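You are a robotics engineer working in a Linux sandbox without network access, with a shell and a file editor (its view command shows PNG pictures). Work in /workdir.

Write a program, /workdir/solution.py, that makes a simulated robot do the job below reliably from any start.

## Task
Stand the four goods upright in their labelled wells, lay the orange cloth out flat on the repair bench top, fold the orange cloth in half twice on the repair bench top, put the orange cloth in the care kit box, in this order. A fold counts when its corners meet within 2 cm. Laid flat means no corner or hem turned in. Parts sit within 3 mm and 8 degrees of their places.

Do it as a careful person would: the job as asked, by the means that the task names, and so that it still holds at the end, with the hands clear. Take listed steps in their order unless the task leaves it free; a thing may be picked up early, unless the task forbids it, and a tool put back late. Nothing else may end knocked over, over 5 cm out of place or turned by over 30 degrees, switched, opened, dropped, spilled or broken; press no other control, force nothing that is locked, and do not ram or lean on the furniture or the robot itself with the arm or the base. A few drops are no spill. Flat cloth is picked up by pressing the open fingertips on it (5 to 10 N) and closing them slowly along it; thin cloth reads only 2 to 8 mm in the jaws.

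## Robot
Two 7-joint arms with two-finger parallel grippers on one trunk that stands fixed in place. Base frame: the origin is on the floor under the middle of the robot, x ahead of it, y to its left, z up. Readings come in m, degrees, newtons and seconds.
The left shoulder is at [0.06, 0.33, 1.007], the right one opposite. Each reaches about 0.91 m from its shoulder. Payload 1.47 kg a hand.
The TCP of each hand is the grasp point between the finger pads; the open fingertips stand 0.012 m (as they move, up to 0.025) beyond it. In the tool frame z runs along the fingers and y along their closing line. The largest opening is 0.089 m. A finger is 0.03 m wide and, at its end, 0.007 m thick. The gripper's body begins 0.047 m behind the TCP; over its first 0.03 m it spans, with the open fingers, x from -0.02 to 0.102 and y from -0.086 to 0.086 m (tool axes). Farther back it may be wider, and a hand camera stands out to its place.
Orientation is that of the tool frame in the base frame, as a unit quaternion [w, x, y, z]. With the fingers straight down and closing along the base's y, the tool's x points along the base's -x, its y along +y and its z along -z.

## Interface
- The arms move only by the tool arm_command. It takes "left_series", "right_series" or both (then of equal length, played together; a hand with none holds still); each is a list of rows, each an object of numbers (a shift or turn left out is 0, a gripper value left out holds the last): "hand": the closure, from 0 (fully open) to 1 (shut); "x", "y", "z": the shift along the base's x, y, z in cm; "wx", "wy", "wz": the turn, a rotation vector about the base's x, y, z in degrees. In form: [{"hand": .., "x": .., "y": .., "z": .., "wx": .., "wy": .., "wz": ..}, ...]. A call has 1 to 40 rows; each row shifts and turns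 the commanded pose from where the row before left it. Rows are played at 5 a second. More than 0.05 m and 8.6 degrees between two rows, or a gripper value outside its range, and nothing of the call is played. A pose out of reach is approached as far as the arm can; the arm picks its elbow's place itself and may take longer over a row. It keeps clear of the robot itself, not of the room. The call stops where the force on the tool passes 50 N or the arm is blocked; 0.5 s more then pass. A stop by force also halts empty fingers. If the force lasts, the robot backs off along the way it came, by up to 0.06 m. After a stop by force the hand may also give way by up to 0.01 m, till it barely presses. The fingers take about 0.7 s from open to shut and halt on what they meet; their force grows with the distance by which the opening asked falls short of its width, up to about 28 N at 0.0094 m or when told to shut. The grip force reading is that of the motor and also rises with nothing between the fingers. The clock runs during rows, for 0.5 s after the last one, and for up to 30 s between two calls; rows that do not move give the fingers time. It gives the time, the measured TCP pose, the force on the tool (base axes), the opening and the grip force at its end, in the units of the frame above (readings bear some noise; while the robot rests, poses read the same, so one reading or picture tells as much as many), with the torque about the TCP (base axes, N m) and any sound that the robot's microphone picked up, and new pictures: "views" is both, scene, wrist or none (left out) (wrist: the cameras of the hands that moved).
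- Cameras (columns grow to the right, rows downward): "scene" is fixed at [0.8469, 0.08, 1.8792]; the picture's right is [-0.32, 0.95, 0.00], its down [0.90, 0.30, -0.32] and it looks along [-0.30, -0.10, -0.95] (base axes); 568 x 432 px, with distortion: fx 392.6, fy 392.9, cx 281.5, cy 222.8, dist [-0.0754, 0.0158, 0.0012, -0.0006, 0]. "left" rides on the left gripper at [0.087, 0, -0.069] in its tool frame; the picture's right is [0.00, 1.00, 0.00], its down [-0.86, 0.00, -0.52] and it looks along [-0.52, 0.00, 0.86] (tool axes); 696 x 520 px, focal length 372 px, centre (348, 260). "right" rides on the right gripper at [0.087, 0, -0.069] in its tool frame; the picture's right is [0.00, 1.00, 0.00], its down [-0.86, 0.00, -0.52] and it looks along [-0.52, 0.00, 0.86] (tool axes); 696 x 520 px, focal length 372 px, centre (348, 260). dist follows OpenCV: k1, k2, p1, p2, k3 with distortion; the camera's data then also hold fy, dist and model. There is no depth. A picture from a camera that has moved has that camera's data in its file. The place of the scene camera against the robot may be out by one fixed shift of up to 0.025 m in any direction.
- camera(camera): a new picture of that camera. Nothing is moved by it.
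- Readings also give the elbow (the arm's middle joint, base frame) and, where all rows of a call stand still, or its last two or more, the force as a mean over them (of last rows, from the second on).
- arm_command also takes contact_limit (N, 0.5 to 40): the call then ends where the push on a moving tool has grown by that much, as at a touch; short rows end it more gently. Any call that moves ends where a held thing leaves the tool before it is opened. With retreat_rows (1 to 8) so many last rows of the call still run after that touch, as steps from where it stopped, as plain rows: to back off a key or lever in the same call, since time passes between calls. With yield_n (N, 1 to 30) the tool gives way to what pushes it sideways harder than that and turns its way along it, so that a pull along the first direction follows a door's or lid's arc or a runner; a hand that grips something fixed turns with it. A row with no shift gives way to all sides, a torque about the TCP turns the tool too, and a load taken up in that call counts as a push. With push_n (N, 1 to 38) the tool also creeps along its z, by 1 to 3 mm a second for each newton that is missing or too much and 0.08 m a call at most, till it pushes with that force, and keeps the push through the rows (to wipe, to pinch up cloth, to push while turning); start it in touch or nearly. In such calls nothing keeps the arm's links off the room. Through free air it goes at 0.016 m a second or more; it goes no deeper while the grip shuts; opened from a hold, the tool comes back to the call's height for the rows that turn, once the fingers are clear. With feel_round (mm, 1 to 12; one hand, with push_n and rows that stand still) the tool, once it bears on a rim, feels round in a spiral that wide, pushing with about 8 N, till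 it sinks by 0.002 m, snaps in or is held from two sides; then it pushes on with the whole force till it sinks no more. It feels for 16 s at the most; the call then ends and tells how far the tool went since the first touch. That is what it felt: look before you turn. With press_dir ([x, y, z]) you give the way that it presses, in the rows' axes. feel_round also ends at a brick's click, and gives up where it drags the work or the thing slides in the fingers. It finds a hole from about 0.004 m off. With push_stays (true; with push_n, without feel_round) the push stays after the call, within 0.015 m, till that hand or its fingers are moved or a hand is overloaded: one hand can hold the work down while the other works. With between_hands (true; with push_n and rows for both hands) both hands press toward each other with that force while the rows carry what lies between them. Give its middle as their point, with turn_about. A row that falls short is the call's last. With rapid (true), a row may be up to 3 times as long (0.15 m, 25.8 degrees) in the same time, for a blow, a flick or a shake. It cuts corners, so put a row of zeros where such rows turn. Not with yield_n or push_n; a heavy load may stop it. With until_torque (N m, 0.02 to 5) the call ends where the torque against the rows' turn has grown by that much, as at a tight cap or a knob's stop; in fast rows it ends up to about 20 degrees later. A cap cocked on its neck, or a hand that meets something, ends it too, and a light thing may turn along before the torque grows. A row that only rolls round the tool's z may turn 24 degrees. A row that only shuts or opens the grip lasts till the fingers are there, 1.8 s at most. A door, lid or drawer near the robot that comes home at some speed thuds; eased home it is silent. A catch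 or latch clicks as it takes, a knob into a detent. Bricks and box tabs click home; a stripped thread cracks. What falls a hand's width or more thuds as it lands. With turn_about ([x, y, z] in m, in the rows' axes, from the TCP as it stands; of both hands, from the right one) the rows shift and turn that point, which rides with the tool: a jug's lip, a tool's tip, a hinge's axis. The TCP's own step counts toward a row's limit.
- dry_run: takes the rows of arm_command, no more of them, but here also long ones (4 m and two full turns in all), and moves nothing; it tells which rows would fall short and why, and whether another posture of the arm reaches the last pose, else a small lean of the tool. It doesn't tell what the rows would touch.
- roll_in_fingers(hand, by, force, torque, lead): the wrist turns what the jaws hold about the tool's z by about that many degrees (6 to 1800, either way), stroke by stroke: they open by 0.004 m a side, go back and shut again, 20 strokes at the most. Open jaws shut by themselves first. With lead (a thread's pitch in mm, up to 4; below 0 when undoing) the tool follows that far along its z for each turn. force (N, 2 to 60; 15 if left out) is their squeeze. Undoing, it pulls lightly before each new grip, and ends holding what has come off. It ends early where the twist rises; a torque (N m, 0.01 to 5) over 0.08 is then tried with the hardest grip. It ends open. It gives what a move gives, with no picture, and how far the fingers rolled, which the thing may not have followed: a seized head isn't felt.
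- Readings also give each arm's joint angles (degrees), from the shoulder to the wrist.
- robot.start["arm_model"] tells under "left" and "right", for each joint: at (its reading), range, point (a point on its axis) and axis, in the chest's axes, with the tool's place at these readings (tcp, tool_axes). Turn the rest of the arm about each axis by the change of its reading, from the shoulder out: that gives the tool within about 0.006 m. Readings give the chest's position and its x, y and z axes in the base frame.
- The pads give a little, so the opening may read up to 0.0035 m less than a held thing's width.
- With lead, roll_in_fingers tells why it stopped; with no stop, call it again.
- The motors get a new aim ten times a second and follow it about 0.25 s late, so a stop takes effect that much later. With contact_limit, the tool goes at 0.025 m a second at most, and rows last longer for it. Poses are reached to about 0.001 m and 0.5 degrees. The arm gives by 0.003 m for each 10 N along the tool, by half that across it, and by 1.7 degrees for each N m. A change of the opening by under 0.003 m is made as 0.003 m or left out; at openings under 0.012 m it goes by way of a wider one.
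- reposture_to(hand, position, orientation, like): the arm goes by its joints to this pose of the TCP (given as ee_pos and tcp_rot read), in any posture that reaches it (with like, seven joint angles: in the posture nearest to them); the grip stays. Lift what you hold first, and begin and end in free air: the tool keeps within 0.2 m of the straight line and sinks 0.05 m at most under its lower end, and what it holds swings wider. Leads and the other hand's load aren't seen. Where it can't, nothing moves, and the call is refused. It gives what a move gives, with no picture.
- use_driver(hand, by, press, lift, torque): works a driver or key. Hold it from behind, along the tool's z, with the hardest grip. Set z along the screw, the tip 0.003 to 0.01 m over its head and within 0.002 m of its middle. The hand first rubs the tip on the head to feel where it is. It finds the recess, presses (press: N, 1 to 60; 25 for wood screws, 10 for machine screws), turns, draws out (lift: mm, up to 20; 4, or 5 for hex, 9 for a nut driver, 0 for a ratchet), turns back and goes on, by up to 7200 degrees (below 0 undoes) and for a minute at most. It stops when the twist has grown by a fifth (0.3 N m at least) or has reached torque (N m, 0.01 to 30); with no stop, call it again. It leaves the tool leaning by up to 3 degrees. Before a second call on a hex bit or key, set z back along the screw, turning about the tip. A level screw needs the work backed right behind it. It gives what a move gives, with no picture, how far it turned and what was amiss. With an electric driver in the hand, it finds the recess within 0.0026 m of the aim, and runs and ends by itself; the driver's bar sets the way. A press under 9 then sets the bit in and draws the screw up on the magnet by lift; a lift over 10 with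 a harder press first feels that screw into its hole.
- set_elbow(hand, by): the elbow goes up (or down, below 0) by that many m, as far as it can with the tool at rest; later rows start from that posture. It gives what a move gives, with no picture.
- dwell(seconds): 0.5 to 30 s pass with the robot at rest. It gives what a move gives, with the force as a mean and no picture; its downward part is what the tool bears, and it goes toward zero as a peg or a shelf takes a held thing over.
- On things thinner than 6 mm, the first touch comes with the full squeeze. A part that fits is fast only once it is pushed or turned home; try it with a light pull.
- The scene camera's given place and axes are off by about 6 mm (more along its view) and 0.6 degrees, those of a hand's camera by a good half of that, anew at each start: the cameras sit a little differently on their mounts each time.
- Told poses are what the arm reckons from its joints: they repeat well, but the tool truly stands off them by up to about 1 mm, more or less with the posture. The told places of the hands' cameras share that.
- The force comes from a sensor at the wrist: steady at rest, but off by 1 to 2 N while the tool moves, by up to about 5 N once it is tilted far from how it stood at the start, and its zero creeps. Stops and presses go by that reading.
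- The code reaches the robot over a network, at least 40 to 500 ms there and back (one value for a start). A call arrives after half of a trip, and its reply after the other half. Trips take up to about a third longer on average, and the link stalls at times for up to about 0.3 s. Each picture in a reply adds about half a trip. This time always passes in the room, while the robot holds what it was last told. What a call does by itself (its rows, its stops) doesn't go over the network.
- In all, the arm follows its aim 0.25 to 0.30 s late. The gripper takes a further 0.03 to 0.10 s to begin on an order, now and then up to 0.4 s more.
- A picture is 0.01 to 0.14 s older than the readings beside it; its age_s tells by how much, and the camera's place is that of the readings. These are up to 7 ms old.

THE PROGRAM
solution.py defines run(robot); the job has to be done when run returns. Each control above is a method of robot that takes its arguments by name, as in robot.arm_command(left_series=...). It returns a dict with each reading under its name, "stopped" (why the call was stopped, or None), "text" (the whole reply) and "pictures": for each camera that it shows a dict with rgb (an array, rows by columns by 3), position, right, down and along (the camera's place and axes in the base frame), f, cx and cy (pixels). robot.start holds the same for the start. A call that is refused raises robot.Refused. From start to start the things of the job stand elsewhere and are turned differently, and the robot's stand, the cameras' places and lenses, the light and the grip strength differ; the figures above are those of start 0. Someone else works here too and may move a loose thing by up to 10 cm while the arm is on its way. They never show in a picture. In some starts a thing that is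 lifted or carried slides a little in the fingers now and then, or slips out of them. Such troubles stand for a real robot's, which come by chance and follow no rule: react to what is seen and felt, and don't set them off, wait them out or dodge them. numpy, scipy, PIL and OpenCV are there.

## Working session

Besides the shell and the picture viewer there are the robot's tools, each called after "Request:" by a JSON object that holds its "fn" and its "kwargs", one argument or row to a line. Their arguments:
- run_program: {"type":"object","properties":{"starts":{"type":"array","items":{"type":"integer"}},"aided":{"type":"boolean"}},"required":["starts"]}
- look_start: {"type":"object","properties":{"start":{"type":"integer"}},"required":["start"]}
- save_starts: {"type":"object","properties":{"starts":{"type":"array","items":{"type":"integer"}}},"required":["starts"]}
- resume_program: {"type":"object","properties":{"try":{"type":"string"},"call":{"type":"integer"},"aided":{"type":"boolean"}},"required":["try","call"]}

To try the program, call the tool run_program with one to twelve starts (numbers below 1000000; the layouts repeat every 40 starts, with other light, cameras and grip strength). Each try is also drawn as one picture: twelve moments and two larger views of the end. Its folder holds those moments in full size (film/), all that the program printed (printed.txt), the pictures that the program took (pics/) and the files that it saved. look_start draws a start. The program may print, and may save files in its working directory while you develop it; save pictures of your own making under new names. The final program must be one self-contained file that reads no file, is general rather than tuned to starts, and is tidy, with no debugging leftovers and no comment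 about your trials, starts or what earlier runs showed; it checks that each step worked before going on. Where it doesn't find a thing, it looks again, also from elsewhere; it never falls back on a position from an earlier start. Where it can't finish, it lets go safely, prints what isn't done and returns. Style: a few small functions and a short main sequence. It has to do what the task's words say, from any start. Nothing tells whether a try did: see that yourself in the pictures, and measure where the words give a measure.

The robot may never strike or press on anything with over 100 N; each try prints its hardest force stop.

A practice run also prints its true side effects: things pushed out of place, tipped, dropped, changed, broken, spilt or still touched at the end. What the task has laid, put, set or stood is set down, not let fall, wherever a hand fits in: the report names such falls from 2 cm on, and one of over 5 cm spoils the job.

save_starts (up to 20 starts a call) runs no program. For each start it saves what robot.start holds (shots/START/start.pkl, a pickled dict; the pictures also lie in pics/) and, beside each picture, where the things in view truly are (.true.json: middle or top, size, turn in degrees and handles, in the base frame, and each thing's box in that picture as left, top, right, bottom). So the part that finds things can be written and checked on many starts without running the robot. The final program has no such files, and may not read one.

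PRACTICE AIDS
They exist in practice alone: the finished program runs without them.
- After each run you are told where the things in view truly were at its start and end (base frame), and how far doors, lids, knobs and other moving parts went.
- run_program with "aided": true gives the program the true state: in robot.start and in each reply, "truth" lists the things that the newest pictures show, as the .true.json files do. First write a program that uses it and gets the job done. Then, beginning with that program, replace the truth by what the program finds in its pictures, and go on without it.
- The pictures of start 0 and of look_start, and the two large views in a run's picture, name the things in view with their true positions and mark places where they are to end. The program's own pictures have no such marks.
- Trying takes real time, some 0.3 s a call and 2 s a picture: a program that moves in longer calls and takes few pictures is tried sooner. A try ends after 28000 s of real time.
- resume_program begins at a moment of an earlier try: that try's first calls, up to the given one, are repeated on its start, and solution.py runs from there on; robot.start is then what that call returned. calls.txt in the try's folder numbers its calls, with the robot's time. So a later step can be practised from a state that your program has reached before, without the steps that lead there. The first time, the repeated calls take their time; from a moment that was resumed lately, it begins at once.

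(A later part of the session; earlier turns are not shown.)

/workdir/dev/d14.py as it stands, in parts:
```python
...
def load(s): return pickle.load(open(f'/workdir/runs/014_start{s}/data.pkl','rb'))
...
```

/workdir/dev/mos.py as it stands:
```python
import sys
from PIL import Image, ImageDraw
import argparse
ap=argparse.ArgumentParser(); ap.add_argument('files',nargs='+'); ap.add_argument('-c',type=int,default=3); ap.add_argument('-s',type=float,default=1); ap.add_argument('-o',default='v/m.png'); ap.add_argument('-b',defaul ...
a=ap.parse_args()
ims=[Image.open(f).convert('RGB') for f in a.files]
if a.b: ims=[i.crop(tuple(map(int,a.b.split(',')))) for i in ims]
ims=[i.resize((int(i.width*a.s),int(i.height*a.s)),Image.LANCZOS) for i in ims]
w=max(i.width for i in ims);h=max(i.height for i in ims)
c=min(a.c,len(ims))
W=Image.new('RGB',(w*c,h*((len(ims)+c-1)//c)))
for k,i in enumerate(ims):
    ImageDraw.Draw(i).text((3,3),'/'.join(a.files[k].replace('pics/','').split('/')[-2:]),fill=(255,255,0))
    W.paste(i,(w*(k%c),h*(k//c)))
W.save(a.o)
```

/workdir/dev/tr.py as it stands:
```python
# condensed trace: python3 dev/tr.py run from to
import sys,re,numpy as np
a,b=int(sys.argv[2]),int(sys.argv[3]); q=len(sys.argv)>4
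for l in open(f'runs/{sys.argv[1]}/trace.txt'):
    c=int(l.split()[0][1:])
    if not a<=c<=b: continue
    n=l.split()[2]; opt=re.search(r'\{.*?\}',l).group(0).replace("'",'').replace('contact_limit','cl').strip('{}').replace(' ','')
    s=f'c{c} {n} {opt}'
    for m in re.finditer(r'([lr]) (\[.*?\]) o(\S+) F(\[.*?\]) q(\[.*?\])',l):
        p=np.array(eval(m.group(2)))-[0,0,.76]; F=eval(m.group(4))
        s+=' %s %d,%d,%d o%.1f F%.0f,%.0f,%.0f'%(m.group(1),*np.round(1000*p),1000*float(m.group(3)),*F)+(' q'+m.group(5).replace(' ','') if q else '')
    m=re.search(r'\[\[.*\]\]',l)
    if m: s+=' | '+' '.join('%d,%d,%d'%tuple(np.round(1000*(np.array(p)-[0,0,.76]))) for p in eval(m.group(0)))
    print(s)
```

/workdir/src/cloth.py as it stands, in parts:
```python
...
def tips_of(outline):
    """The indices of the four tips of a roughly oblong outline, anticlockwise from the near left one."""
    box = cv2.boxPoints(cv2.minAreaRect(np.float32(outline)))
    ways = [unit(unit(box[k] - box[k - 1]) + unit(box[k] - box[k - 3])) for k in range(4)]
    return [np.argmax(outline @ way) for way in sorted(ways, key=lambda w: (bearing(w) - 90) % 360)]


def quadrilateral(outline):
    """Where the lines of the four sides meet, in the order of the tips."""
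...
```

```bash
cd /workdir; python3 dev/sm.py 040 | sed 's/c[0-9]*=//g'; grep -h -E "STOP|TROUBLE" runs/040_*/log.txt | cut -c1-150 | head -0; for d in runs/040_*; do echo "$d: $(grep -E 'STOP|TROUBLE' $d/log.txt | cut -c1-110 | sed 's/ t[0-9]* r[0-9]*//' | tr '\n' ';' | cut -c1-700)"; done
```

```text
73 spread .55 spread .91 FLIP 1.03 FLIP <c184 missed> <c186 the fingers missed the edge of the cloth> 1.04 FLIP 1.04 fold 3mm1 fold 5mm2 pack 7mm2
74 spread .70 FLIP 1.02 FLIP 1.03 fold 12mm1 fold 17mm2 pack 14mm2
75 spread .38 spread .62 FLIP <c221 a pose is out of reach> .40 DRAG .35 DRAG .22 spread .29 DRAG .22 spread .44 spread .90 FLIP <c357 missed> <c359 the fingers missed the edge of the cloth> .95 FLIP 1.00 <c377 fold_and_pack_cloth the cloth does not come flat>
76 spread .38 spread .54 DRAG .34 DRAG .35 FLIP <c223 missed> <c225 the fingers missed the edge of the cloth> .42 FLIP .46 spread .38 DRAG .32 spread .46 spread .48 FLIP .91 <c341 fold_and_pack_cloth the cloth does not come flat>
77 spread .31 spread .69 spread .75 FLIP 1.01 FLIP <c214 missed> <c216 the fingers missed the edge of the cloth> 1.00 FLIP <c227 missed> <c229 the fingers missed the edge of the cloth> .99 FLIP <c239 stopped in row 8 (left hand): the force on the tool passed i> .99 FLIP <c250 missed> <c252 the fingers missed the edge of the cloth> .99 FLIP <c263 missed> <c265 the fingers missed the edge of the cloth> .98 FLIP <c277 missed> <c279 the fingers missed the edge of the cloth> .97 FLIP <c290 missed> <c292 the fingers missed the edge of the cloth> .95 <c295 fold_and_pack_cloth the cloth does not come flat>
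78 <c112 stand_goods stopped in row 7 (right hand): the held thing le> <c134 stand_goods stopped in row 22 (right hand): the held thing l> <c203 stand_goods stopped in row 5 (left hand): the held thing lef> <c236 stand_goods the fingers did not get down> <c253 stand_goods the fingers did not get down> <c270 stand_goods the fingers did not get down>
79 spread .59 FLIP 1.02 FLIP 1.04 fold 5mm1 fold 8mm2 pack <c295 fold_and_pack_cloth the edge of the cloth cannot be gripped>
80 spread <c156 the fingers do not catch the cloth> .29 spread .77 FLIP .91 quarter FLIP <c213 stopped in row 9 (left hand): the force on the tool passed i> .91 FLIP 1.03 fold <c248 fold_and_pack_cloth stopped in row 8 (right hand): the force>
81 spread .23 spread .37 FLIP <c176 missed> <c178 the fingers missed the edge of the cloth> .38 FLIP <c194 stopped in row 8 (left hand): the force on the tool passed i> .42 spread .75 FLIP 1.03 FLIP 1.03 fold 11mm1 fold 17mm2 pack <c347 fold_and_pack_cloth the edge of the cloth cannot be gripped>
82 spread .35 spread .57 FLIP <c214 stopped in row 9 (right hand): the force on the tool passed > .57 FLIP 1.03 FLIP 1.03 fold 12mm1 fold <c299 fold_and_pack_cloth stopped in row 9 (left hand): the force >
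83 <c118 stand_goods stopped in row 14 (left hand): the held thing le> spread .62 FLIP 1.01 FLIP 1.04 FLIP <c249 stopped in row 8 (left hand): the force on the tool passed i> 1.03 FLIP 1.03 FLIP 1.04 fold 6mm1 fold 15mm2 pack 10mm2
84 spread .60 spread .94 FLIP 1.01 FLIP 1.02 fold 22mm1 fold 24mm2 pack 22mm2
runs/040_start73: [c109] STOP stopped in row 3 (left hand): it sank and bears again, or is held from two sides; the co;[c184] TROUBLE missed;[c186] TROUBLE the fingers missed the edge of the cloth;
runs/040_start74: [c128] STOP stopped in row 3 (left hand): it sank and bears again, or is held from two sides; the co;
runs/040_start75: [c221] TROUBLE a pose is out of reach;[c357] TROUBLE missed;[c359] TROUBLE the fingers missed the edge of the cloth;[c377] TROUBLE fold_and_pack_cloth the cloth does not come flat;
runs/040_start76: [c223] TROUBLE missed;[c225] TROUBLE the fingers missed the edge of the cloth;[c341] TROUBLE fold_and_pack_cloth the cloth does not come flat;
runs/040_start77: [c214] TROUBLE missed;[c216] TROUBLE the fingers missed the edge of the cloth;[c227] TROUBLE missed;[c229] TROUBLE the fingers missed the edge of the cloth;[c239] STOP stopped in row 8 (left hand): the force on the tool passed its limit at 50 N (the readi;[c239] TROUBLE stopped in row 8 (left hand): the force on the tool passed its limit at 50 N (the re;[c250] TROUBLE missed;[c252] TROUBLE the fingers missed the edge of the cloth;[c263] TROUBLE missed;[c265] TROUBLE the fingers missed the edge of the cloth;[c277] TROUBLE missed;[c279] TROUBLE the fingers missed the edge of the cloth;[c290] TROUBLE missed;[c292] TROUBLE the fingers missed the edge of the cloth;[c295] TROUBLE fold_and_pack_clo
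runs/040_start78: [c55] STOP stopped in row 3 (left hand): it sank and bears again, or is held from two sides; the com;[c112] STOP stopped in row 7 (right hand): the held thing left the tool; the commanded pose is now t;[c112] TROUBLE stand_goods stopped in row 7 (right hand): the held thing left the tool; the commande;[c134] STOP stopped in row 22 (right hand): the held thing left the tool; the commanded pose is now ;[c134] TROUBLE stand_goods stopped in row 22 (right hand): the held thing left the tool; the command;[c203] STOP stopped in row 5 (left hand): the held thing left the tool; the commanded pose is now th;[c203] TROUBLE stand_goods stopped in row 5 (left hand): the held thing left the tool; the com
runs/040_start79: [c295] TROUBLE fold_and_pack_cloth the edge of the cloth cannot be gripped;
runs/040_start80: [c156] TROUBLE the fingers do not catch the cloth;[c213] STOP stopped in row 9 (left hand): the force on the tool passed its limit at 50 N (the readin;[c213] TROUBLE stopped in row 9 (left hand): the force on the tool passed its limit at 50 N (the rea;[c248] STOP stopped in row 8 (right hand): the force on the tool passed its limit at 50 N (the read;[c248] TROUBLE fold_and_pack_cloth stopped in row 8 (right hand): the force on the tool passed its ;
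runs/040_start81: [c113] STOP stopped in row 3 (left hand): it sank and bears again, or is held from two sides; the co;[c176] TROUBLE missed;[c178] TROUBLE the fingers missed the edge of the cloth;[c194] STOP stopped in row 8 (left hand): the force on the tool passed its limit at 50 N (the readin;[c194] TROUBLE stopped in row 8 (left hand): the force on the tool passed its limit at 50 N (the rea;[c347] TROUBLE fold_and_pack_cloth the edge of the cloth cannot be gripped;
runs/040_start82: [c214] STOP stopped in row 9 (right hand): the force on the tool passed its limit at 50 N (the readi;[c214] TROUBLE stopped in row 9 (right hand): the force on the tool passed its limit at 50 N (the re;[c299] STOP stopped in row 9 (left hand): the force on the tool passed its limit at 50 N (the readi;[c299] TROUBLE fold_and_pack_cloth stopped in row 9 (left hand): the force on the tool passed its l;
runs/040_start83: [c118] STOP stopped in row 14 (left hand): the held thing left the tool; the commanded pose is now t;[c118] TROUBLE stand_goods stopped in row 14 (left hand): the held thing left the tool; the commande;[c249] STOP stopped in row 8 (left hand): the force on the tool passed its limit at 50 N (the readi;[c249] TROUBLE stopped in row 8 (left hand): the force on the tool passed its limit at 50 N (the re;
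runs/040_start84: 
```

```bash
cd /workdir; grep -n "def grip_overhang" -A18 dev/cloth_v6.py | tail -12; grep -n "^OVERHANG" dev/cloth_v6.py; grep -n "def take_side" -A22 dev/cloth_v6.py; for s in 77 73; do echo == $s; grep -E "scooped|flat |TROUBLE|cloth true" runs/040_start$s/log.txt | sed 's/ t[0-9]* r[0-9]*//' | cut -c1-170 | tail -32 | head -24; done
```

```text
298-                for h, path in paths.items()}
299-    rig.park(*HANDS)
300-    rig.move(poses(0.08, (0, 0.11, 5, 42), (-0.045, 0.05, 35, 38), (-0.045, -0.027, 35, 24)), opening=0.08)
301-    rig.move(poses(0.08, (-0.01, -0.027, 35, 24), (-0.006, 0.007, 35, 24)), step=0.015)
302-    work_jaws(rig, dict.fromkeys(places, heading(0)), np.r_[np.linspace(0.08, 0.012, 5), 0])
303-    log_cloth(rig, 'flat', places); log('q', [rig.force(h)[2] for h in places], [rig.last[h + '_joint angles'] for h in places])  #D
304-    if min(map(rig.opening, places)) < 0.001:
305-        rig.grip(places, 0.03)
306-        rig.move(poses(0.03, (-0.045, 0.03, 35, 38), (0, 0.11, 5, 42)), step=0.02)
307-        raise Trouble('the fingers missed the edge of the cloth')
308-    rig.move(poses(0, (0, 0.03, 32, 35), (0.015, 0.045, 10, 35)), step=0.02)
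309-
52:OVERHANG = 0.023    # how far it juts over the bench's edge to be gripped flat
== 77
[c214] flat 467,-218,11 472,47,13 756,69,1 743,-211,4 | tips 469,53,7 470,-196,7 o 0.0000 0.0015
[c214] TROUBLE missed
[c216] TROUBLE the fingers missed the edge of the cloth
[c219] cloth true 460,-220,0 471,47,13 756,69,1 743,-211,4 open 0.9600 top 0.7730
[c226] scooped [1.2, 0.3, 0.9] [-0.3, -0.5, -0.3]
[c227] flat 466,-218,12 467,45,10 753,71,1 742,-210,4 | tips 469,52,7 470,-195,7 o 0.0000 0.0015
[c227] TROUBLE missed
[c229] TROUBLE the fingers missed the edge of the cloth
[c232] cloth true 459,-220,-2 468,47,13 753,71,1 742,-210,4 open 0.9600 top 0.7730
[c239] TROUBLE stopped in row 8 (left hand): the force on the tool passed its limit at 50 N (the readings are from after the stop); the commanded pose is now the measured
[c242] cloth true 459,-219,-11 466,49,13 752,71,1 740,-210,4 open 0.9700 top 0.7730
[c249] scooped [0.8, -0.1, 0.4] [-0.7, -0.3, -0.5]
[c250] flat 457,-216,26 468,43,10 751,68,1 736,-213,4 | tips 470,51,7 470,-195,7 o 0.0000 0.0015
[c250] TROUBLE missed
[c252] TROUBLE the fingers missed the edge of the cloth
[c255] cloth true 452,-220,-14 467,47,13 751,68,1 736,-213,3 open 0.9600 top 0.7730
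[c262] scooped [1.2, 0.3, 0.6] [-0.4, -0.4, -0.1]
[c263] flat 459,-215,23 471,44,11 751,68,1 735,-213,3 | tips 469,52,6 470,-195,8 o 0.0000 0.0015
[c263] TROUBLE missed
[c265] TROUBLE the fingers missed the edge of the cloth
[c268] cloth true 454,-218,-16 468,47,13 751,68,1 735,-213,3 open 0.9600 top 0.7730
[c276] scooped [0.8, -0.2, 0.7] [-0.9, -0.3, -0.7]
[c277] flat 455,-215,27 470,45,11 751,66,1 732,-214,3 | tips 469,52,7 470,-195,7 o 0.0000 0.0015
[c277] TROUBLE missed
== 73
[c129] cloth true 571,11,1 632,-56,1 571,-25,40 626,159,2 open 0.2100 top 0.8180
[c146] cloth true 549,-14,1 681,-180,1 687,-117,1 782,95,5 open 0.5300 top 0.7980
[c161] cloth true 788,66,13 721,-103,3 505,-216,1 511,65,7 open 0.8600 top 0.7820
[c168] scooped [-0.9, 0.2, 0.8] [-4.1, 0.3, -3.8]
[c169] flat 749,106,10 670,-62,2 461,-166,20 471,112,6 | tips 470,103,7 471,-163,8 o 0.0013 0.0016
[c176] cloth true 476,100,1 493,-188,4 786,-174,1 768,116,7 open 0.9900 top 0.7680
[c183] scooped [-0.5, 0.5, 0.2] [-0.2, -0.1, -0.4]
[c184] flat 467,108,-1 465,-172,13 754,-188,1 757,106,7 | tips 469,98,6 470,-157,8 o 0.0000 0.0016
[c184] TROUBLE missed
[c186] TROUBLE the fingers missed the edge of the cloth
[c189] cloth true 464,109,-3 460,-174,6 754,-188,1 757,106,7 open 0.9900 top 0.7670
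[c196] scooped [-0.7, 0.4, 2.1] [-0.4, -0.9, 1.7]
[c197] flat 467,111,11 462,-171,14 752,-188,1 754,107,7 | tips 470,96,7 469,-156,6 o 0.0016 0.0016
[c205] cloth true 775,113,6 775,-176,1 477,-182,1 481,116,2 open 0.9900 top 0.7680
[c212] cloth true 755,110,7 760,-180,1 462,-190,1 461,106,0 open 0.9800 top 0.7680
[c219] cloth true 747,106,7 749,-184,1 455,-189,-10 455,105,-8 open 0.9800 top 0.7680
[c222] scooped [-0.2, 0.3, 1.1] [-0.6, 0.0, -0.3]
[c223] flat 743,108,7 747,-183,1 464,-188,18 460,100,22 | tips 470,85,8 471,-165,10 o 0.0016 0.0021
[c230] cloth true 747,107,7 749,-183,1 746,-185,1 747,106,7 open 0.5100 top 0.7680
[c236] cloth true 517,82,7 805,76,1 807,73,1 518,80,7 open 0.5200 top 0.7680
[c244] cloth true 457,72,5 748,78,1 750,75,1 459,71,6 open 0.5000 top 0.7680
[c252] cloth true 453,71,2 743,73,1 745,70,1 455,69,5 open 0.5200 top 0.7680
[c255] scooped [0.0, -1.0, 1.4] [-1.3, 0.1, 0.8]
[c256] flat 462,68,21 741,71,1 743,68,1 461,65,24 | tips 471,52,9 471,-55,9 o 0.0021 0.0023
```

```bash
cd /workdir && ls runs/040_start77/o_*.png | tr '\n' ' '; python3 dev/mos.py runs/040_start77/o_{1[6-9],2[0-3]}*_cloth.png runs/040_start73/o_176_cloth.png -c 3 -s 1; python3 dev/tr.py 040_start77 219 227
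```

```text
runs/040_start77/o_128_cloth.png runs/040_start77/o_143_cloth.png runs/040_start77/o_149_cloth.png runs/040_start77/o_165_cloth.png runs/040_start77/o_171_cloth.png runs/040_start77/o_184_cloth.png runs/040_start77/o_206_cloth.png runs/040_start77/o_219_cloth.png runs/040_start77/o_232_cloth.png runs/040_start77/o_242_cloth.png runs/040_start77/o_255_cloth.png runs/040_start77/o_268_cloth.png runs/040_start77/o_282_cloth.png runs/040_start77/o_295_cloth.png c220 n16  l 532,21,47 o29.9 F1,-0,0 r 531,-166,48 o29.9 F-0,-0,-0 | 460,-220,0 471,47,13 756,69,1 743,-211,4
c221 n2 cl:8 l 531,22,29 o29.9 F1,-0,0 r 531,-168,29 o29.9 F-0,-0,0 | 460,-220,0 471,47,13 756,69,1 743,-211,4
c222 n6 push_n:5 l 528,22,27 o29.9 F1,-0,4 r 529,-167,28 o29.9 F0,-1,4 | 461,-220,0 470,47,13 754,70,1 743,-211,4
c223 n4  l 525,22,81 o29.9 F1,-1,-0 r 527,-166,82 o29.9 F-0,-0,-0 | 460,-220,-2 468,47,13 753,71,1 742,-210,4
c224 n16  l 601,289,325 o29.9 F1,-0,0 r 600,-371,325 o29.9 F-0,-0,-0 | 460,-220,-2 468,47,13 753,71,1 742,-210,4
c225 n23  l 450,58,2 o79.6 F1,0,1 r 450,-201,2 o80.4 F-0,-1,-0 | 460,-220,-2 468,47,13 753,71,1 742,-210,4
c226 n10  l 494,59,43 o79.6 F1,0,1 r 494,-202,42 o80.4 F-0,-0,-0 | 464,-219,22 481,44,22 753,71,1 742,-210,4
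c227 n8  l 456,62,26 o0.0 F1,0,1 r 457,-205,26 o1.5 F-0,-0,-0 | 466,-218,12 467,45,10 753,71,1 742,-210,4
```

View /workdir/v/m.png

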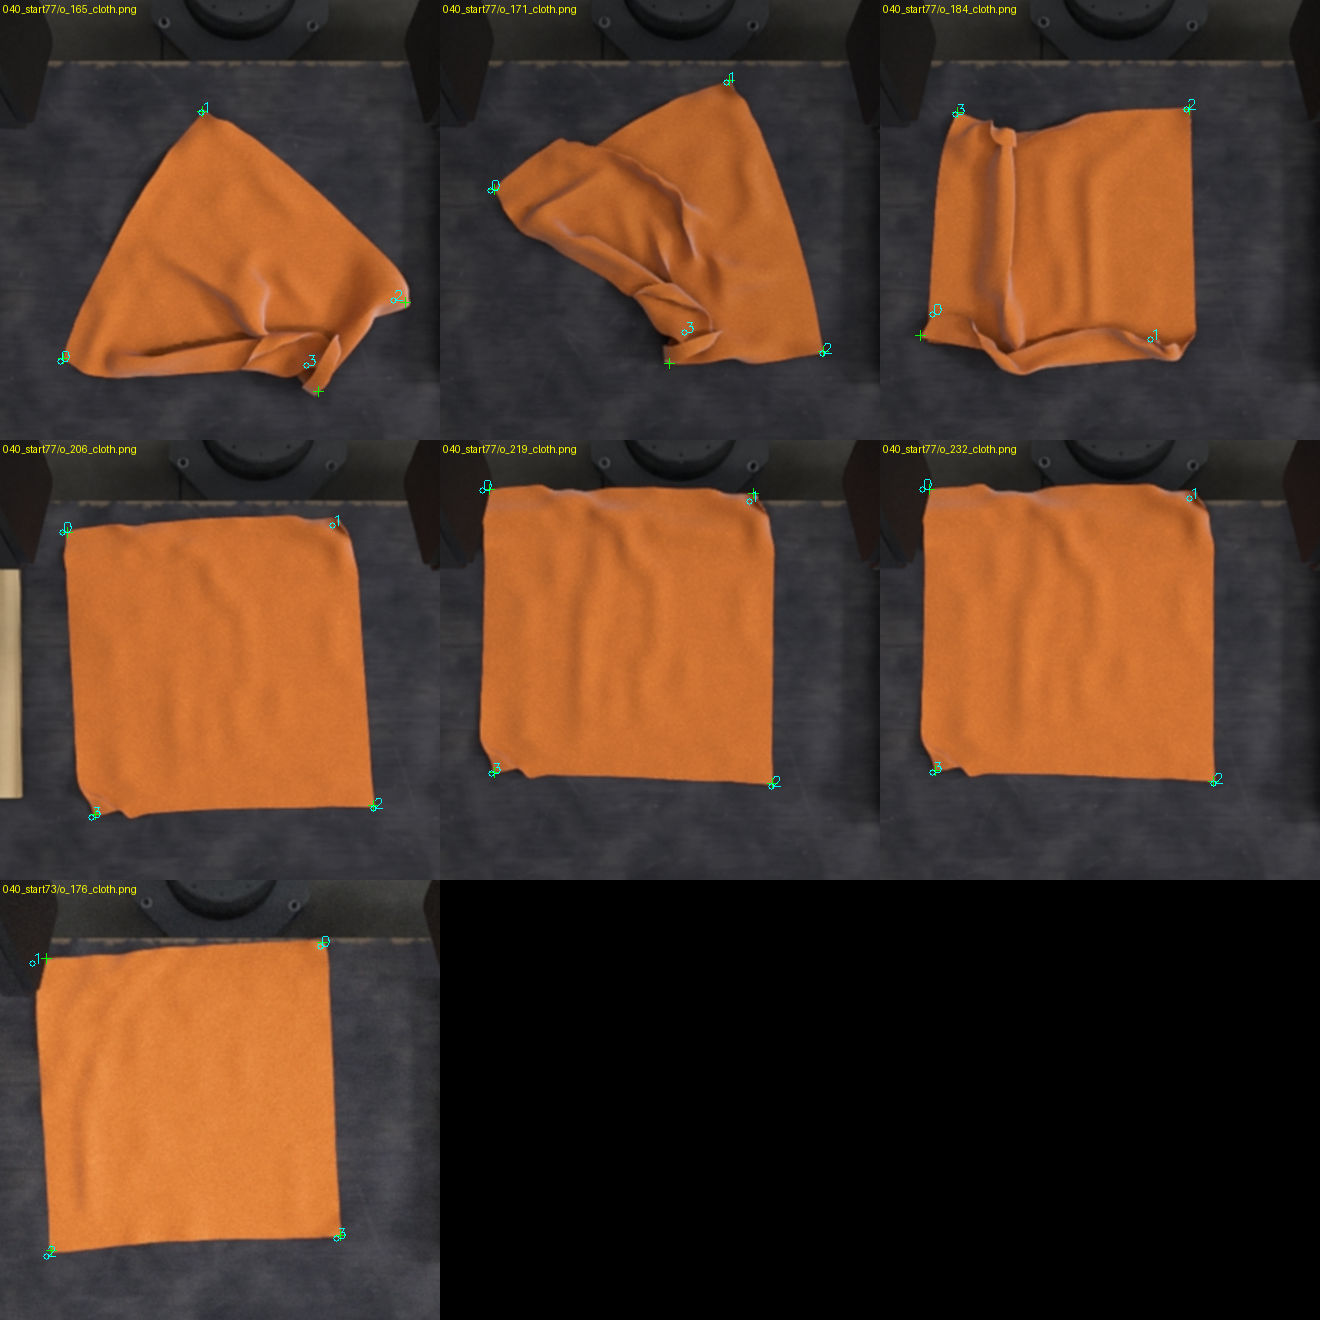

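```bash
cd /workdir && for s in 79 81 73; do echo == $s; awk '/MOVE pack/{p=1} p' runs/040_start$s/log.txt | grep -E "scooped|flat |TROUBLE|cloth true|there" | sed 's/ t[0-9]* r[0-9]*//' | cut -c1-150 | head -9; done; grep -n "def bring_to_edge" -A25 dev/cloth_v6.py | head -40;  grep -n "def pack" -A8 dev/cloth_v6.py
```

```text
== 79
[c263] cloth true 510,162,2 511,157,1 513,161,1 505,159,3 open 0.2600 top 0.7780
[c271] cloth true 450,163,-4 452,157,-5 454,161,-5 445,159,-4 open 0.2600 top 0.7740
[c271] there [[0.4498, 0.1641], [0.4487, 0.01], [0.5966, 0.0136], [0.601, 0.1625]]
[c279] cloth true 447,164,-11 449,158,-11 450,162,-11 442,159,-12 open 0.2600 top 0.7740
[c279] there [[0.4572, 0.1653], [0.4466, 0.0109], [0.5916, 0.0152], [0.5954, 0.1636]]
[c287] cloth true 447,163,-28 452,157,-29 452,162,-28 445,158,-31 open 0.2500 top 0.7740
[c287] there [[0.464, 0.1668], [0.4654, 0.012], [0.5876, 0.0238], [0.5817, 0.1715]]
[c295] cloth true 456,163,-58 461,158,-58 466,162,-59 455,158,-62 open 0.1900 top 0.7740
[c295] there [[0.4666, 0.1667], [0.4658, 0.0132], [0.5577, 0.0182], [0.5593, 0.1686]]
== 81
[c315] cloth true 515,103,1 506,115,1 506,115,8 514,102,1 open 0.2700 top 0.7810
[c323] cloth true 455,103,-5 448,114,-11 444,114,-1 454,101,-6 open 0.2800 top 0.7770
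[c323] there [[0.4517, 0.1144], [0.4414, -0.0318], [0.5953, -0.0404], [0.6038, 0.1186]]
[c331] cloth true 450,103,-13 444,113,-20 438,113,-11 449,101,-14 open 0.2700 top 0.7750
[c331] there [[0.4517, 0.1147], [0.4423, -0.0322], [0.5963, -0.0305], [0.5949, 0.1288]]
[c339] cloth true 448,101,-21 444,111,-29 435,112,-20 448,100,-22 open 0.2700 top 0.7750
[c339] there [[0.4636, 0.1165], [0.4386, -0.033], [0.5968, -0.0239], [0.5856, 0.1365]]
[c347] cloth true 449,97,-42 449,103,-52 434,104,-46 450,94,-43 open 0.2500 top 0.7770
[c347] there [[0.4734, 0.1261], [0.4488, -0.0337], [0.5957, -0.0031], [0.5601, 0.1554]]
== 73
[c273] cloth true 513,163,3 514,165,1 517,166,2 517,165,4 open 0.2600 top 0.7740
[c281] cloth true 449,157,-1 452,158,-8 453,160,-2 452,158,0 open 0.2600 top 0.7740
[c281] there [[0.4451, 0.1677], [0.4449, 0.0168], [0.5986, 0.0179], [0.5963, 0.1667]]
[c284] scooped [0.1, 0.5, 0.3]
[c285] flat 455,152,19 448,151,8 451,155,9 452,152,14 | tips 472,90,11 o 0.0031
[c296] cloth true 674,407,7 677,404,5 680,403,5 679,404,8 open 0.2700 top 0.7800
544:def pack(rig, bench, outline):
545-    """The left hand grips all four hems over the bench's edge and draws the cloth into the box over its side wall."""
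546-    look_for_box(rig, bench)
547-    quad = offer_side(rig, bench, turn_round(rig, bench, outline, bench.box[1] - 0.24), bench.box[1] - 0.24)
548-    grip_overhang(rig, {'left': quad[:2, 1].mean()})
549-    middle, ready, yaw = quad.mean(0), in_box(bench.box, (-0.038, -0.22)), bench.box[2] - 90
550-    way = [(middle + part * (ready - middle) - (middle[0] - FRONT) * heading(part * yaw), 0.04, part) for part in (0.25, 0.5, 0.75, 1)]
551-    way += [(in_box(bench.box, (-0.038, y)), z, 1) for y, z in ((-0.13, 0.07), (-0.04, 0.06), (0.048, 0.03))]
552-    rig.move({'left': [rig.reaching('left', above(xy, z), 90 + part * (yaw - 14), 38 * heading(yaw - 20 * part)) for xy, z, part in way]},
```

```bash
cd /workdir && python3 dev/e13.py 1 040; python3 dev/e13.py 2 040; ls runs/040_start84/o_*.png | tr '\n' ' '; python3 dev/mos.py $(ls runs/040_start84/o_*.png | tail -14 | head -12) -c 4 -s 0.8
```

```text
73 225 L len 292 hang 20 z -8 | landed top-tip 1,9,20 bot-tip 27 | top-tip 27 botmove 0 ERR 0,-1,0 z 7 7
73 225 R len 294 hang 20 z -10 | landed top-tip 1,-18,17 bot-tip 28 | top-tip 25 botmove 0 ERR -3,-2,0 z 1 1
74 241 L len 293 hang 24 z -6 | landed top-tip 3,11,26 bot-tip 25 | top-tip 29 botmove -1 ERR 4,4,2 z 3 1
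74 241 R len 294 hang 21 z -8 | landed top-tip 1,-15,20 bot-tip 18 | top-tip 29 botmove -4 ERR 11,6,1 z 2 1
79 217 L len 291 hang 23 z -13 | landed top-tip 1,6,24 bot-tip 30 | top-tip 27 botmove 5 ERR -3,-2,1 z 2 1
79 217 R len 291 hang 20 z -12 | landed top-tip 1,-10,20 bot-tip 25 | top-tip 27 botmove 2 ERR 2,5,1 z 2 1
81 271 L len 283 hang 15 z -18 | landed top-tip 0,11,23 bot-tip 26 | top-tip 27 botmove 4 ERR 1,-4,11 z 12 1
81 271 R len 286 hang 19 z -15 | landed top-tip 3,-11,24 bot-tip 26 | top-tip 27 botmove 6 ERR 0,-1,7 z 8 1
82 273 L len 286 hang 16 z -14 | landed top-tip -3,12,23 bot-tip 26 | top-tip 27 botmove 0 ERR 1,-7,10 z 11 1
82 273 R len 296 hang 26 z -8 | landed top-tip 4,-12,25 bot-tip 28 | top-tip 27 botmove 3 ERR -2,-4,0 z 1 1
83 303 L len 295 hang 26 z -5 | landed top-tip 0,10,24 bot-tip 27 | top-tip 29 botmove 1 ERR 1,-1,0 z 1 1
83 303 R len 292 hang 20 z 4 | landed top-tip 2,-7,15 bot-tip 24 | top-tip 24 botmove -1 ERR 0,6,0 z 1 1
84 206 L len 277 hang 19 z -4 | landed top-tip 0,11,21 bot-tip 7 | top-tip 27 botmove 2 ERR 19,9,8 z 15 7
84 206 R len 290 hang 20 z 0 | landed top-tip 0,-9,0 bot-tip 20 | top-tip 20 botmove 2 ERR -1,7,0 z 5 5
73 258 L len 290 hang 22 z 2 | landed top-tip 2,16,16 bot-tip 29 | top-tip 27 botmove -2 ERR -2,0,2 z 3 1
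73 258 R len 290 hang 20 z 5 | landed top-tip 3,13,16 bot-tip 30 | top-tip 29 botmove -3 ERR -1,-1,2 z 4 2
74 272 L len 291 hang 25 z -2 | landed top-tip 2,8,20 bot-tip 28 | top-tip 38 botmove 0 ERR 11,-13,-1 z 2 3
74 272 R len 292 hang 20 z -3 | landed top-tip 1,6,14 bot-tip 32 | top-tip 33 botmove -1 ERR 1,-7,3 z 4 1
79 248 L len 289 hang 26 z -8 | landed top-tip 1,21,19 bot-tip 25 | top-tip 28 botmove 7 ERR 2,7,2 z 3 1
79 248 R len 294 hang 26 z -6 | landed top-tip 2,19,17 bot-tip 29 | top-tip 31 botmove 6 ERR 1,3,1 z 2 1
81 300 L len 288 hang 26 z -5 | landed top-tip 3,22,22 bot-tip 24 | top-tip 36 botmove -2 ERR 12,10,0 z 1 1
81 300 R len 288 hang 25 z -13 | landed top-tip 3,20,24 bot-tip 25 | top-tip 36 botmove -1 ERR 10,11,7 z 8 1
83 332 L len 289 hang 24 z -4 | landed top-tip 1,-2,10 bot-tip 18 | top-tip 28 botmove -5 ERR 10,-8,9 z 10 1
83 332 R len 295 hang 25 z -5 | landed top-tip 1,0,8 bot-tip 25 | top-tip 22 botmove -4 ERR -2,-5,6 z 7 1
84 239 L len 287 hang 24 z -6 | landed top-tip 2,18,19 bot-tip 25 | top-tip 63 botmove 33 ERR 3,-6,16 z 17 1
84 239 R len 267 hang 12 z -1 | landed top-tip 0,1,3 bot-tip 17 | top-tip 46 botmove 36 ERR -9,-8,6 z 7 1
runs/040_start84/o_117_cloth.png runs/040_start84/o_134_cloth.png runs/040_start84/o_140_cloth.png runs/040_start84/o_154_cloth.png runs/040_start84/o_169_cloth.png runs/040_start84/o_186_cloth.png runs/040_start84/o_193_cloth.png runs/040_start84/o_200_cloth.png runs/040_start84/o_211_cloth.png runs/040_start84/o_217_cloth.png runs/040_start84/o_225_cloth.png runs/040_start84/o_233_cloth.png runs/040_start84/o_244_cloth.png runs/040_start84/o_257_cloth.png runs/040_start84/o_267_cloth.png runs/040_start84/o_282_cloth.png 
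```

View /workdir/v/m.png

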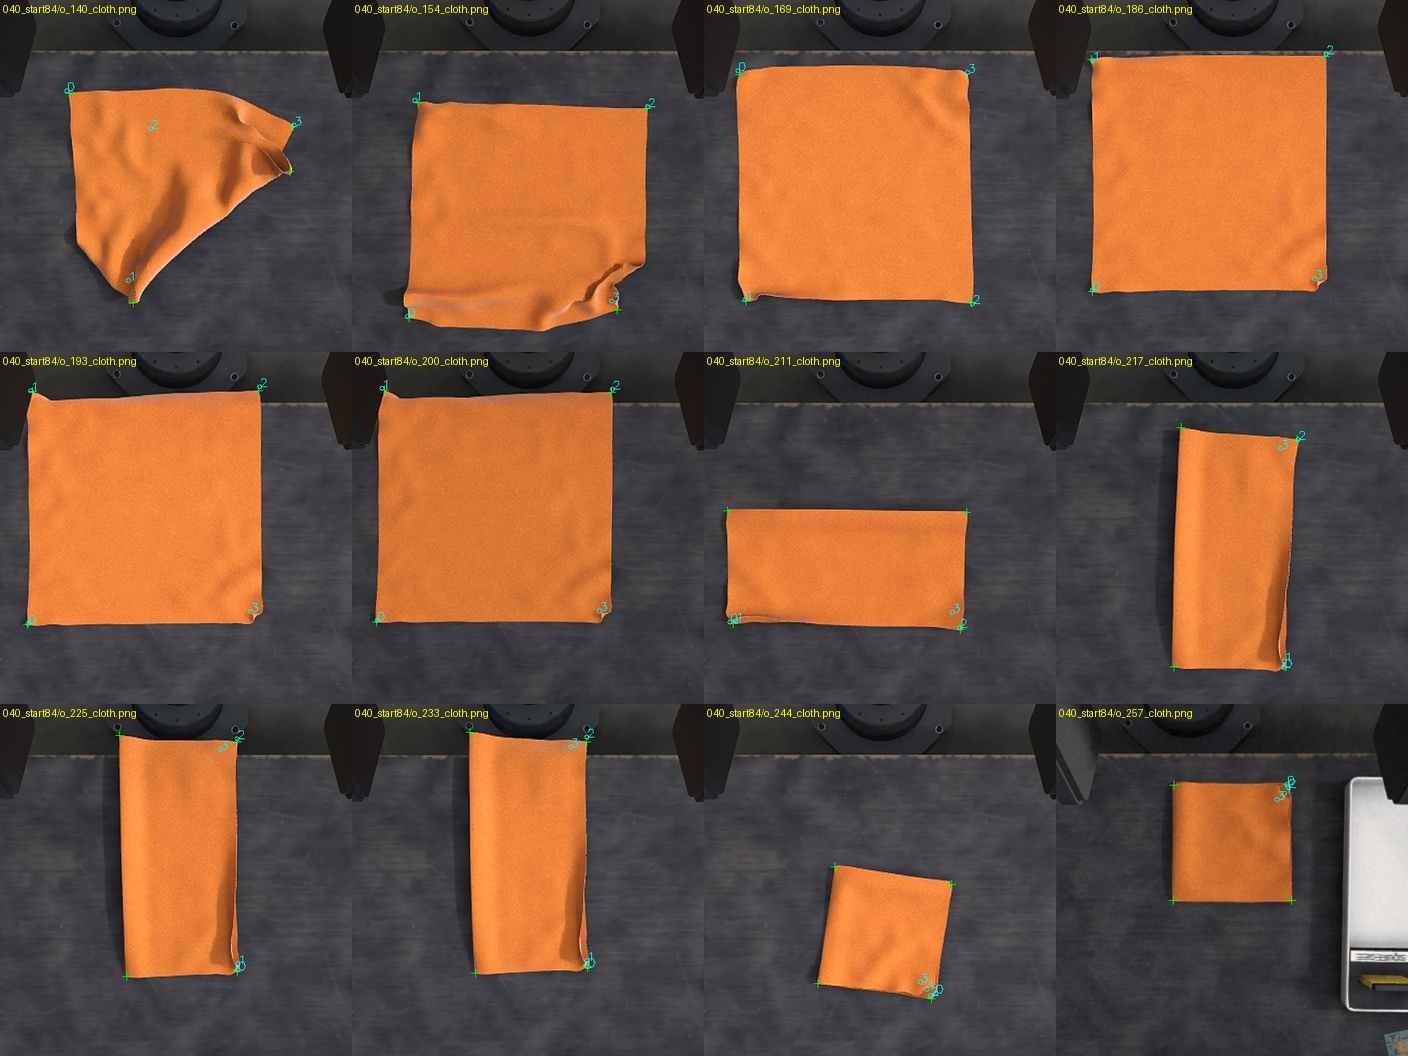

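```bash
cd /workdir && cat dev/e14.py; python3 dev/e14.py 040 | cut -c1-220; cat dev/r2.py; cat dev/params.txt
```

```text
# history of each corner that ends on top in fold 1
import glob,sys,re,numpy as np
P3=lambda s:np.array([[int(v) for v in p.split(',')] for p in s.split()])
S=lambda a:','.join('%d'%v for v in np.ravel(a))
for d in sorted(sum([glob.glob(f'runs/{a}*') for a in sys.argv[1:]],[])):
    ev=[(m[2],int(m[1]),P3(m[3]),m[4]) for m in re.finditer(r'\[c(\d+) .*?\] (cloth true|flat|landed|pinched) ((?:\S+,\S+ ){4})(.*)',open(d+'/log.txt').read())]
    hist=[[] for _ in range(4)]
    for i,(k,c,C,rest) in enumerate(ev):
        if k in('pinched','flat'):
            tips=P3(rest.split('tips')[1].split(' o ')[0]); o=rest.split(' o ')[1].split()
            for j in range(4):
                D=np.linalg.norm(tips-C[j],axis=1)
                if D.min()<55: hist[j].append('P%d(z%d,o%d)'%(D.min(),C[j,2],1e4*float(o[D.argmin()])) if k=='pinched' else 'f%d'%(1e4*float(o[D.argmin()])+.5))
        if k!='landed' or C[:,0].min()<650 or i+1>=len(ev): continue
        B,F=ev[i-2][2],ev[i+1][2]; tips=P3(rest.split('tips')[1].split(' o ')[0])
        top=np.argsort(B[:,0])[:2]; bot=np.argsort(B[:,0])[2:]
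        top=top[np.argsort(-B[top,1])]; bot=bot[np.argsort(-B[bot,1])]
        for j in (0,1): print('%3d'%np.linalg.norm(F[top[j]]-F[bot[j]]),'z%-2d'%F[top[j],2],d[6:8],d.split('start')[1],'c%d'%top[j],*hist[top[j]])
        break
  1 z7  40 73 c3 P7(z8,o28) f13 f16
  3 z1  40 73 c2 P29(z2,o23) f16 f21
  6 z3  40 74 c3 P27(z28,o28) f16 f16
 12 z2  40 74 c0 f16 f16
  3 z2  40 79 c0 f15 f15
  5 z2  40 79 c1 P29(z1,o20) f15 f15
 11 z12 40 81 c1 P33(z19,o62) P28(z31,o62) f16 f16
  7 z8  40 81 c0 f0 f16 f16
 12 z11 40 82 c1 P16(z1,o34) f15 f15
  4 z1  40 82 c0 P1(z2,o15) f15 f15
  1 z1  40 83 c0 f16 f16 f16
  6 z1  40 83 c1 P18(z19,o28) f21 f16
 22 z15 40 84 c2 f16 f16
  7 z5  40 84 c1 P13(z0,o35) f20 f16
import os, re, glob
def run(robot):
    rig, bench = Rig(Counted(robot)), Bench()
    start=os.getcwd().split('_start')[-1].split('_')[0]
    src=[f for f in sorted(glob.glob('/workdir/runs/*_start%s/log.txt'%start)) if 'mount' in open(f).read()][-1]
    text=open(src).read()
    for h in HANDS: rig.mount[h]=np.array(eval(re.search(r'mount %s (\[.*?\])'%h,text).group(1)))
    bench.box=np.array(eval(re.findall(r'\] box (\[.*?\])',text)[-1]))
    for g in bench.goods: g.pose=bench.seat(g)
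    m=re.search(r'\] stand (\[.*?\])',text)
    low, high = (eval(m.group(1))[1] + 0.205 if m else -9), bench.box[1] - BOX[1] - 0.22
    bench.lane = np.clip(0, low, high) if low < high else (low + high) / 2
    P.update(eval(open('/workdir/dev/params.txt').read()))
    c=truth(rig,'cloth')
    bench.folds=P.get('folds')
    try:
        persist(fold_and_pack_cloth, 1, rig, bench)
    except Exception as e:
        import traceback; log(traceback.format_exc()[-700:])
dict(moves=4,folds=0)
```

```bash
cd /workdir && python3 dev/tr.py 040_start73 176 181; python3 dev/tr.py 040_start73 205 217; python3 - <<'E'
import pickle,sys,numpy as np
sys.path.insert(0,'/workdir'); import solution as S
for c in (176,205,212):
    d=pickle.load(open(f'/workdir/runs/040_start73/o_{c}.pkl','rb')); print(np.round(1000*S.quadrilateral(d['outline'])).tolist(), np.round(1000*d['outline'][S.tips_of(d['outline'])]).tolist())
E
```

```text
c177 n15  l 548,59,48 o29.6 F-1,0,0 r 556,-130,47 o30.4 F0,0,0 | 476,100,1 493,-188,4 786,-174,1 768,116,7
c178 n2 cl:8 l 549,60,28 o29.6 F-1,0,1 r 555,-129,30 o30.4 F-0,0,1 | 476,100,1 493,-188,3 786,-174,1 768,116,7
c179 n6 push_n:5 l 532,64,27 o29.9 F0,0,4 r 524,-124,29 o30.4 F0,1,3 | 468,107,0 461,-178,3 757,-187,1 759,107,7
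c180 n4  l 530,64,82 o29.6 F-0,0,-0 r 523,-124,82 o30.4 F0,0,-0 | 466,109,-1 460,-178,3 755,-188,1 757,106,7
c181 n16  l 601,331,325 o29.6 F-1,0,0 r 600,-330,325 o30.4 F-0,0,-0 | 466,109,-1 460,-178,3 755,-188,1 757,106,7
c206 n15  l 546,63,48 o29.6 F-0,0,0 r 545,-124,48 o29.6 F0,0,0 | 775,113,6 775,-176,1 477,-182,1 481,116,2
c207 n2 cl:8 l 547,64,29 o29.6 F-0,0,1 r 547,-125,29 o29.6 F-0,0,1 | 775,113,6 775,-176,1 477,-182,1 481,116,2
c208 n6 push_n:5 l 528,54,29 o29.6 F1,0,3 r 530,-133,28 o29.9 F0,1,6 | 757,110,7 762,-180,1 464,-189,1 463,106,1
c209 n4  l 528,53,82 o29.6 F0,0,-0 r 527,-134,81 o29.6 F-1,0,-0 | 755,110,7 760,-180,1 462,-190,1 461,106,0
c210 n16  l 600,331,325 o29.6 F-0,0,-0 | 755,110,7 760,-180,1 462,-190,1 461,106,0
c211 n15  r 608,0,372 o88.4 F-0,0,-0 | 755,110,7 760,-180,1 462,-190,1 461,106,0
c213 n15  l 537,56,49 o29.6 F-0,0,0 r 538,-132,49 o30.4 F0,0,0 | 755,110,7 760,-180,1 462,-190,1 461,106,0
c214 n2 cl:8 l 538,56,28 o29.6 F-0,0,1 r 540,-133,29 o30.4 F-0,-0,2 | 755,110,7 760,-180,1 462,-190,1 461,106,0
c215 n6 push_n:5 l 530,54,27 o29.9 F1,0,4 r 527,-135,28 o30.7 F0,0,5 | 749,107,7 752,-183,1 457,-189,-8 457,105,-5
c216 n4  l 528,54,82 o29.6 F-0,0,0 r 526,-135,82 o30.4 F-0,0,0 | 747,106,7 749,-184,1 455,-189,-10 455,105,-8
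c217 n16  l 600,330,325 o29.6 F-0,0,0 | 747,106,7 749,-184,1 455,-189,-10 455,105,-8
[[466.0, 107.0], [489.0, -189.0], [779.0, -170.0], [765.0, 120.0]] [[472.0, 102.0], [488.0, -175.0], [780.0, -169.0], [765.0, 120.0]]
[[471.0, 119.0], [471.0, -180.0], [765.0, -175.0], [771.0, 114.0]] [[477.0, 119.0], [474.0, -173.0], [769.0, -172.0], [772.0, 115.0]]
[[452.0, 108.0], [456.0, -187.0], [752.0, -178.0], [752.0, 111.0]] [[458.0, 110.0], [458.0, -169.0], [755.0, -176.0], [752.0, 113.0]]
```

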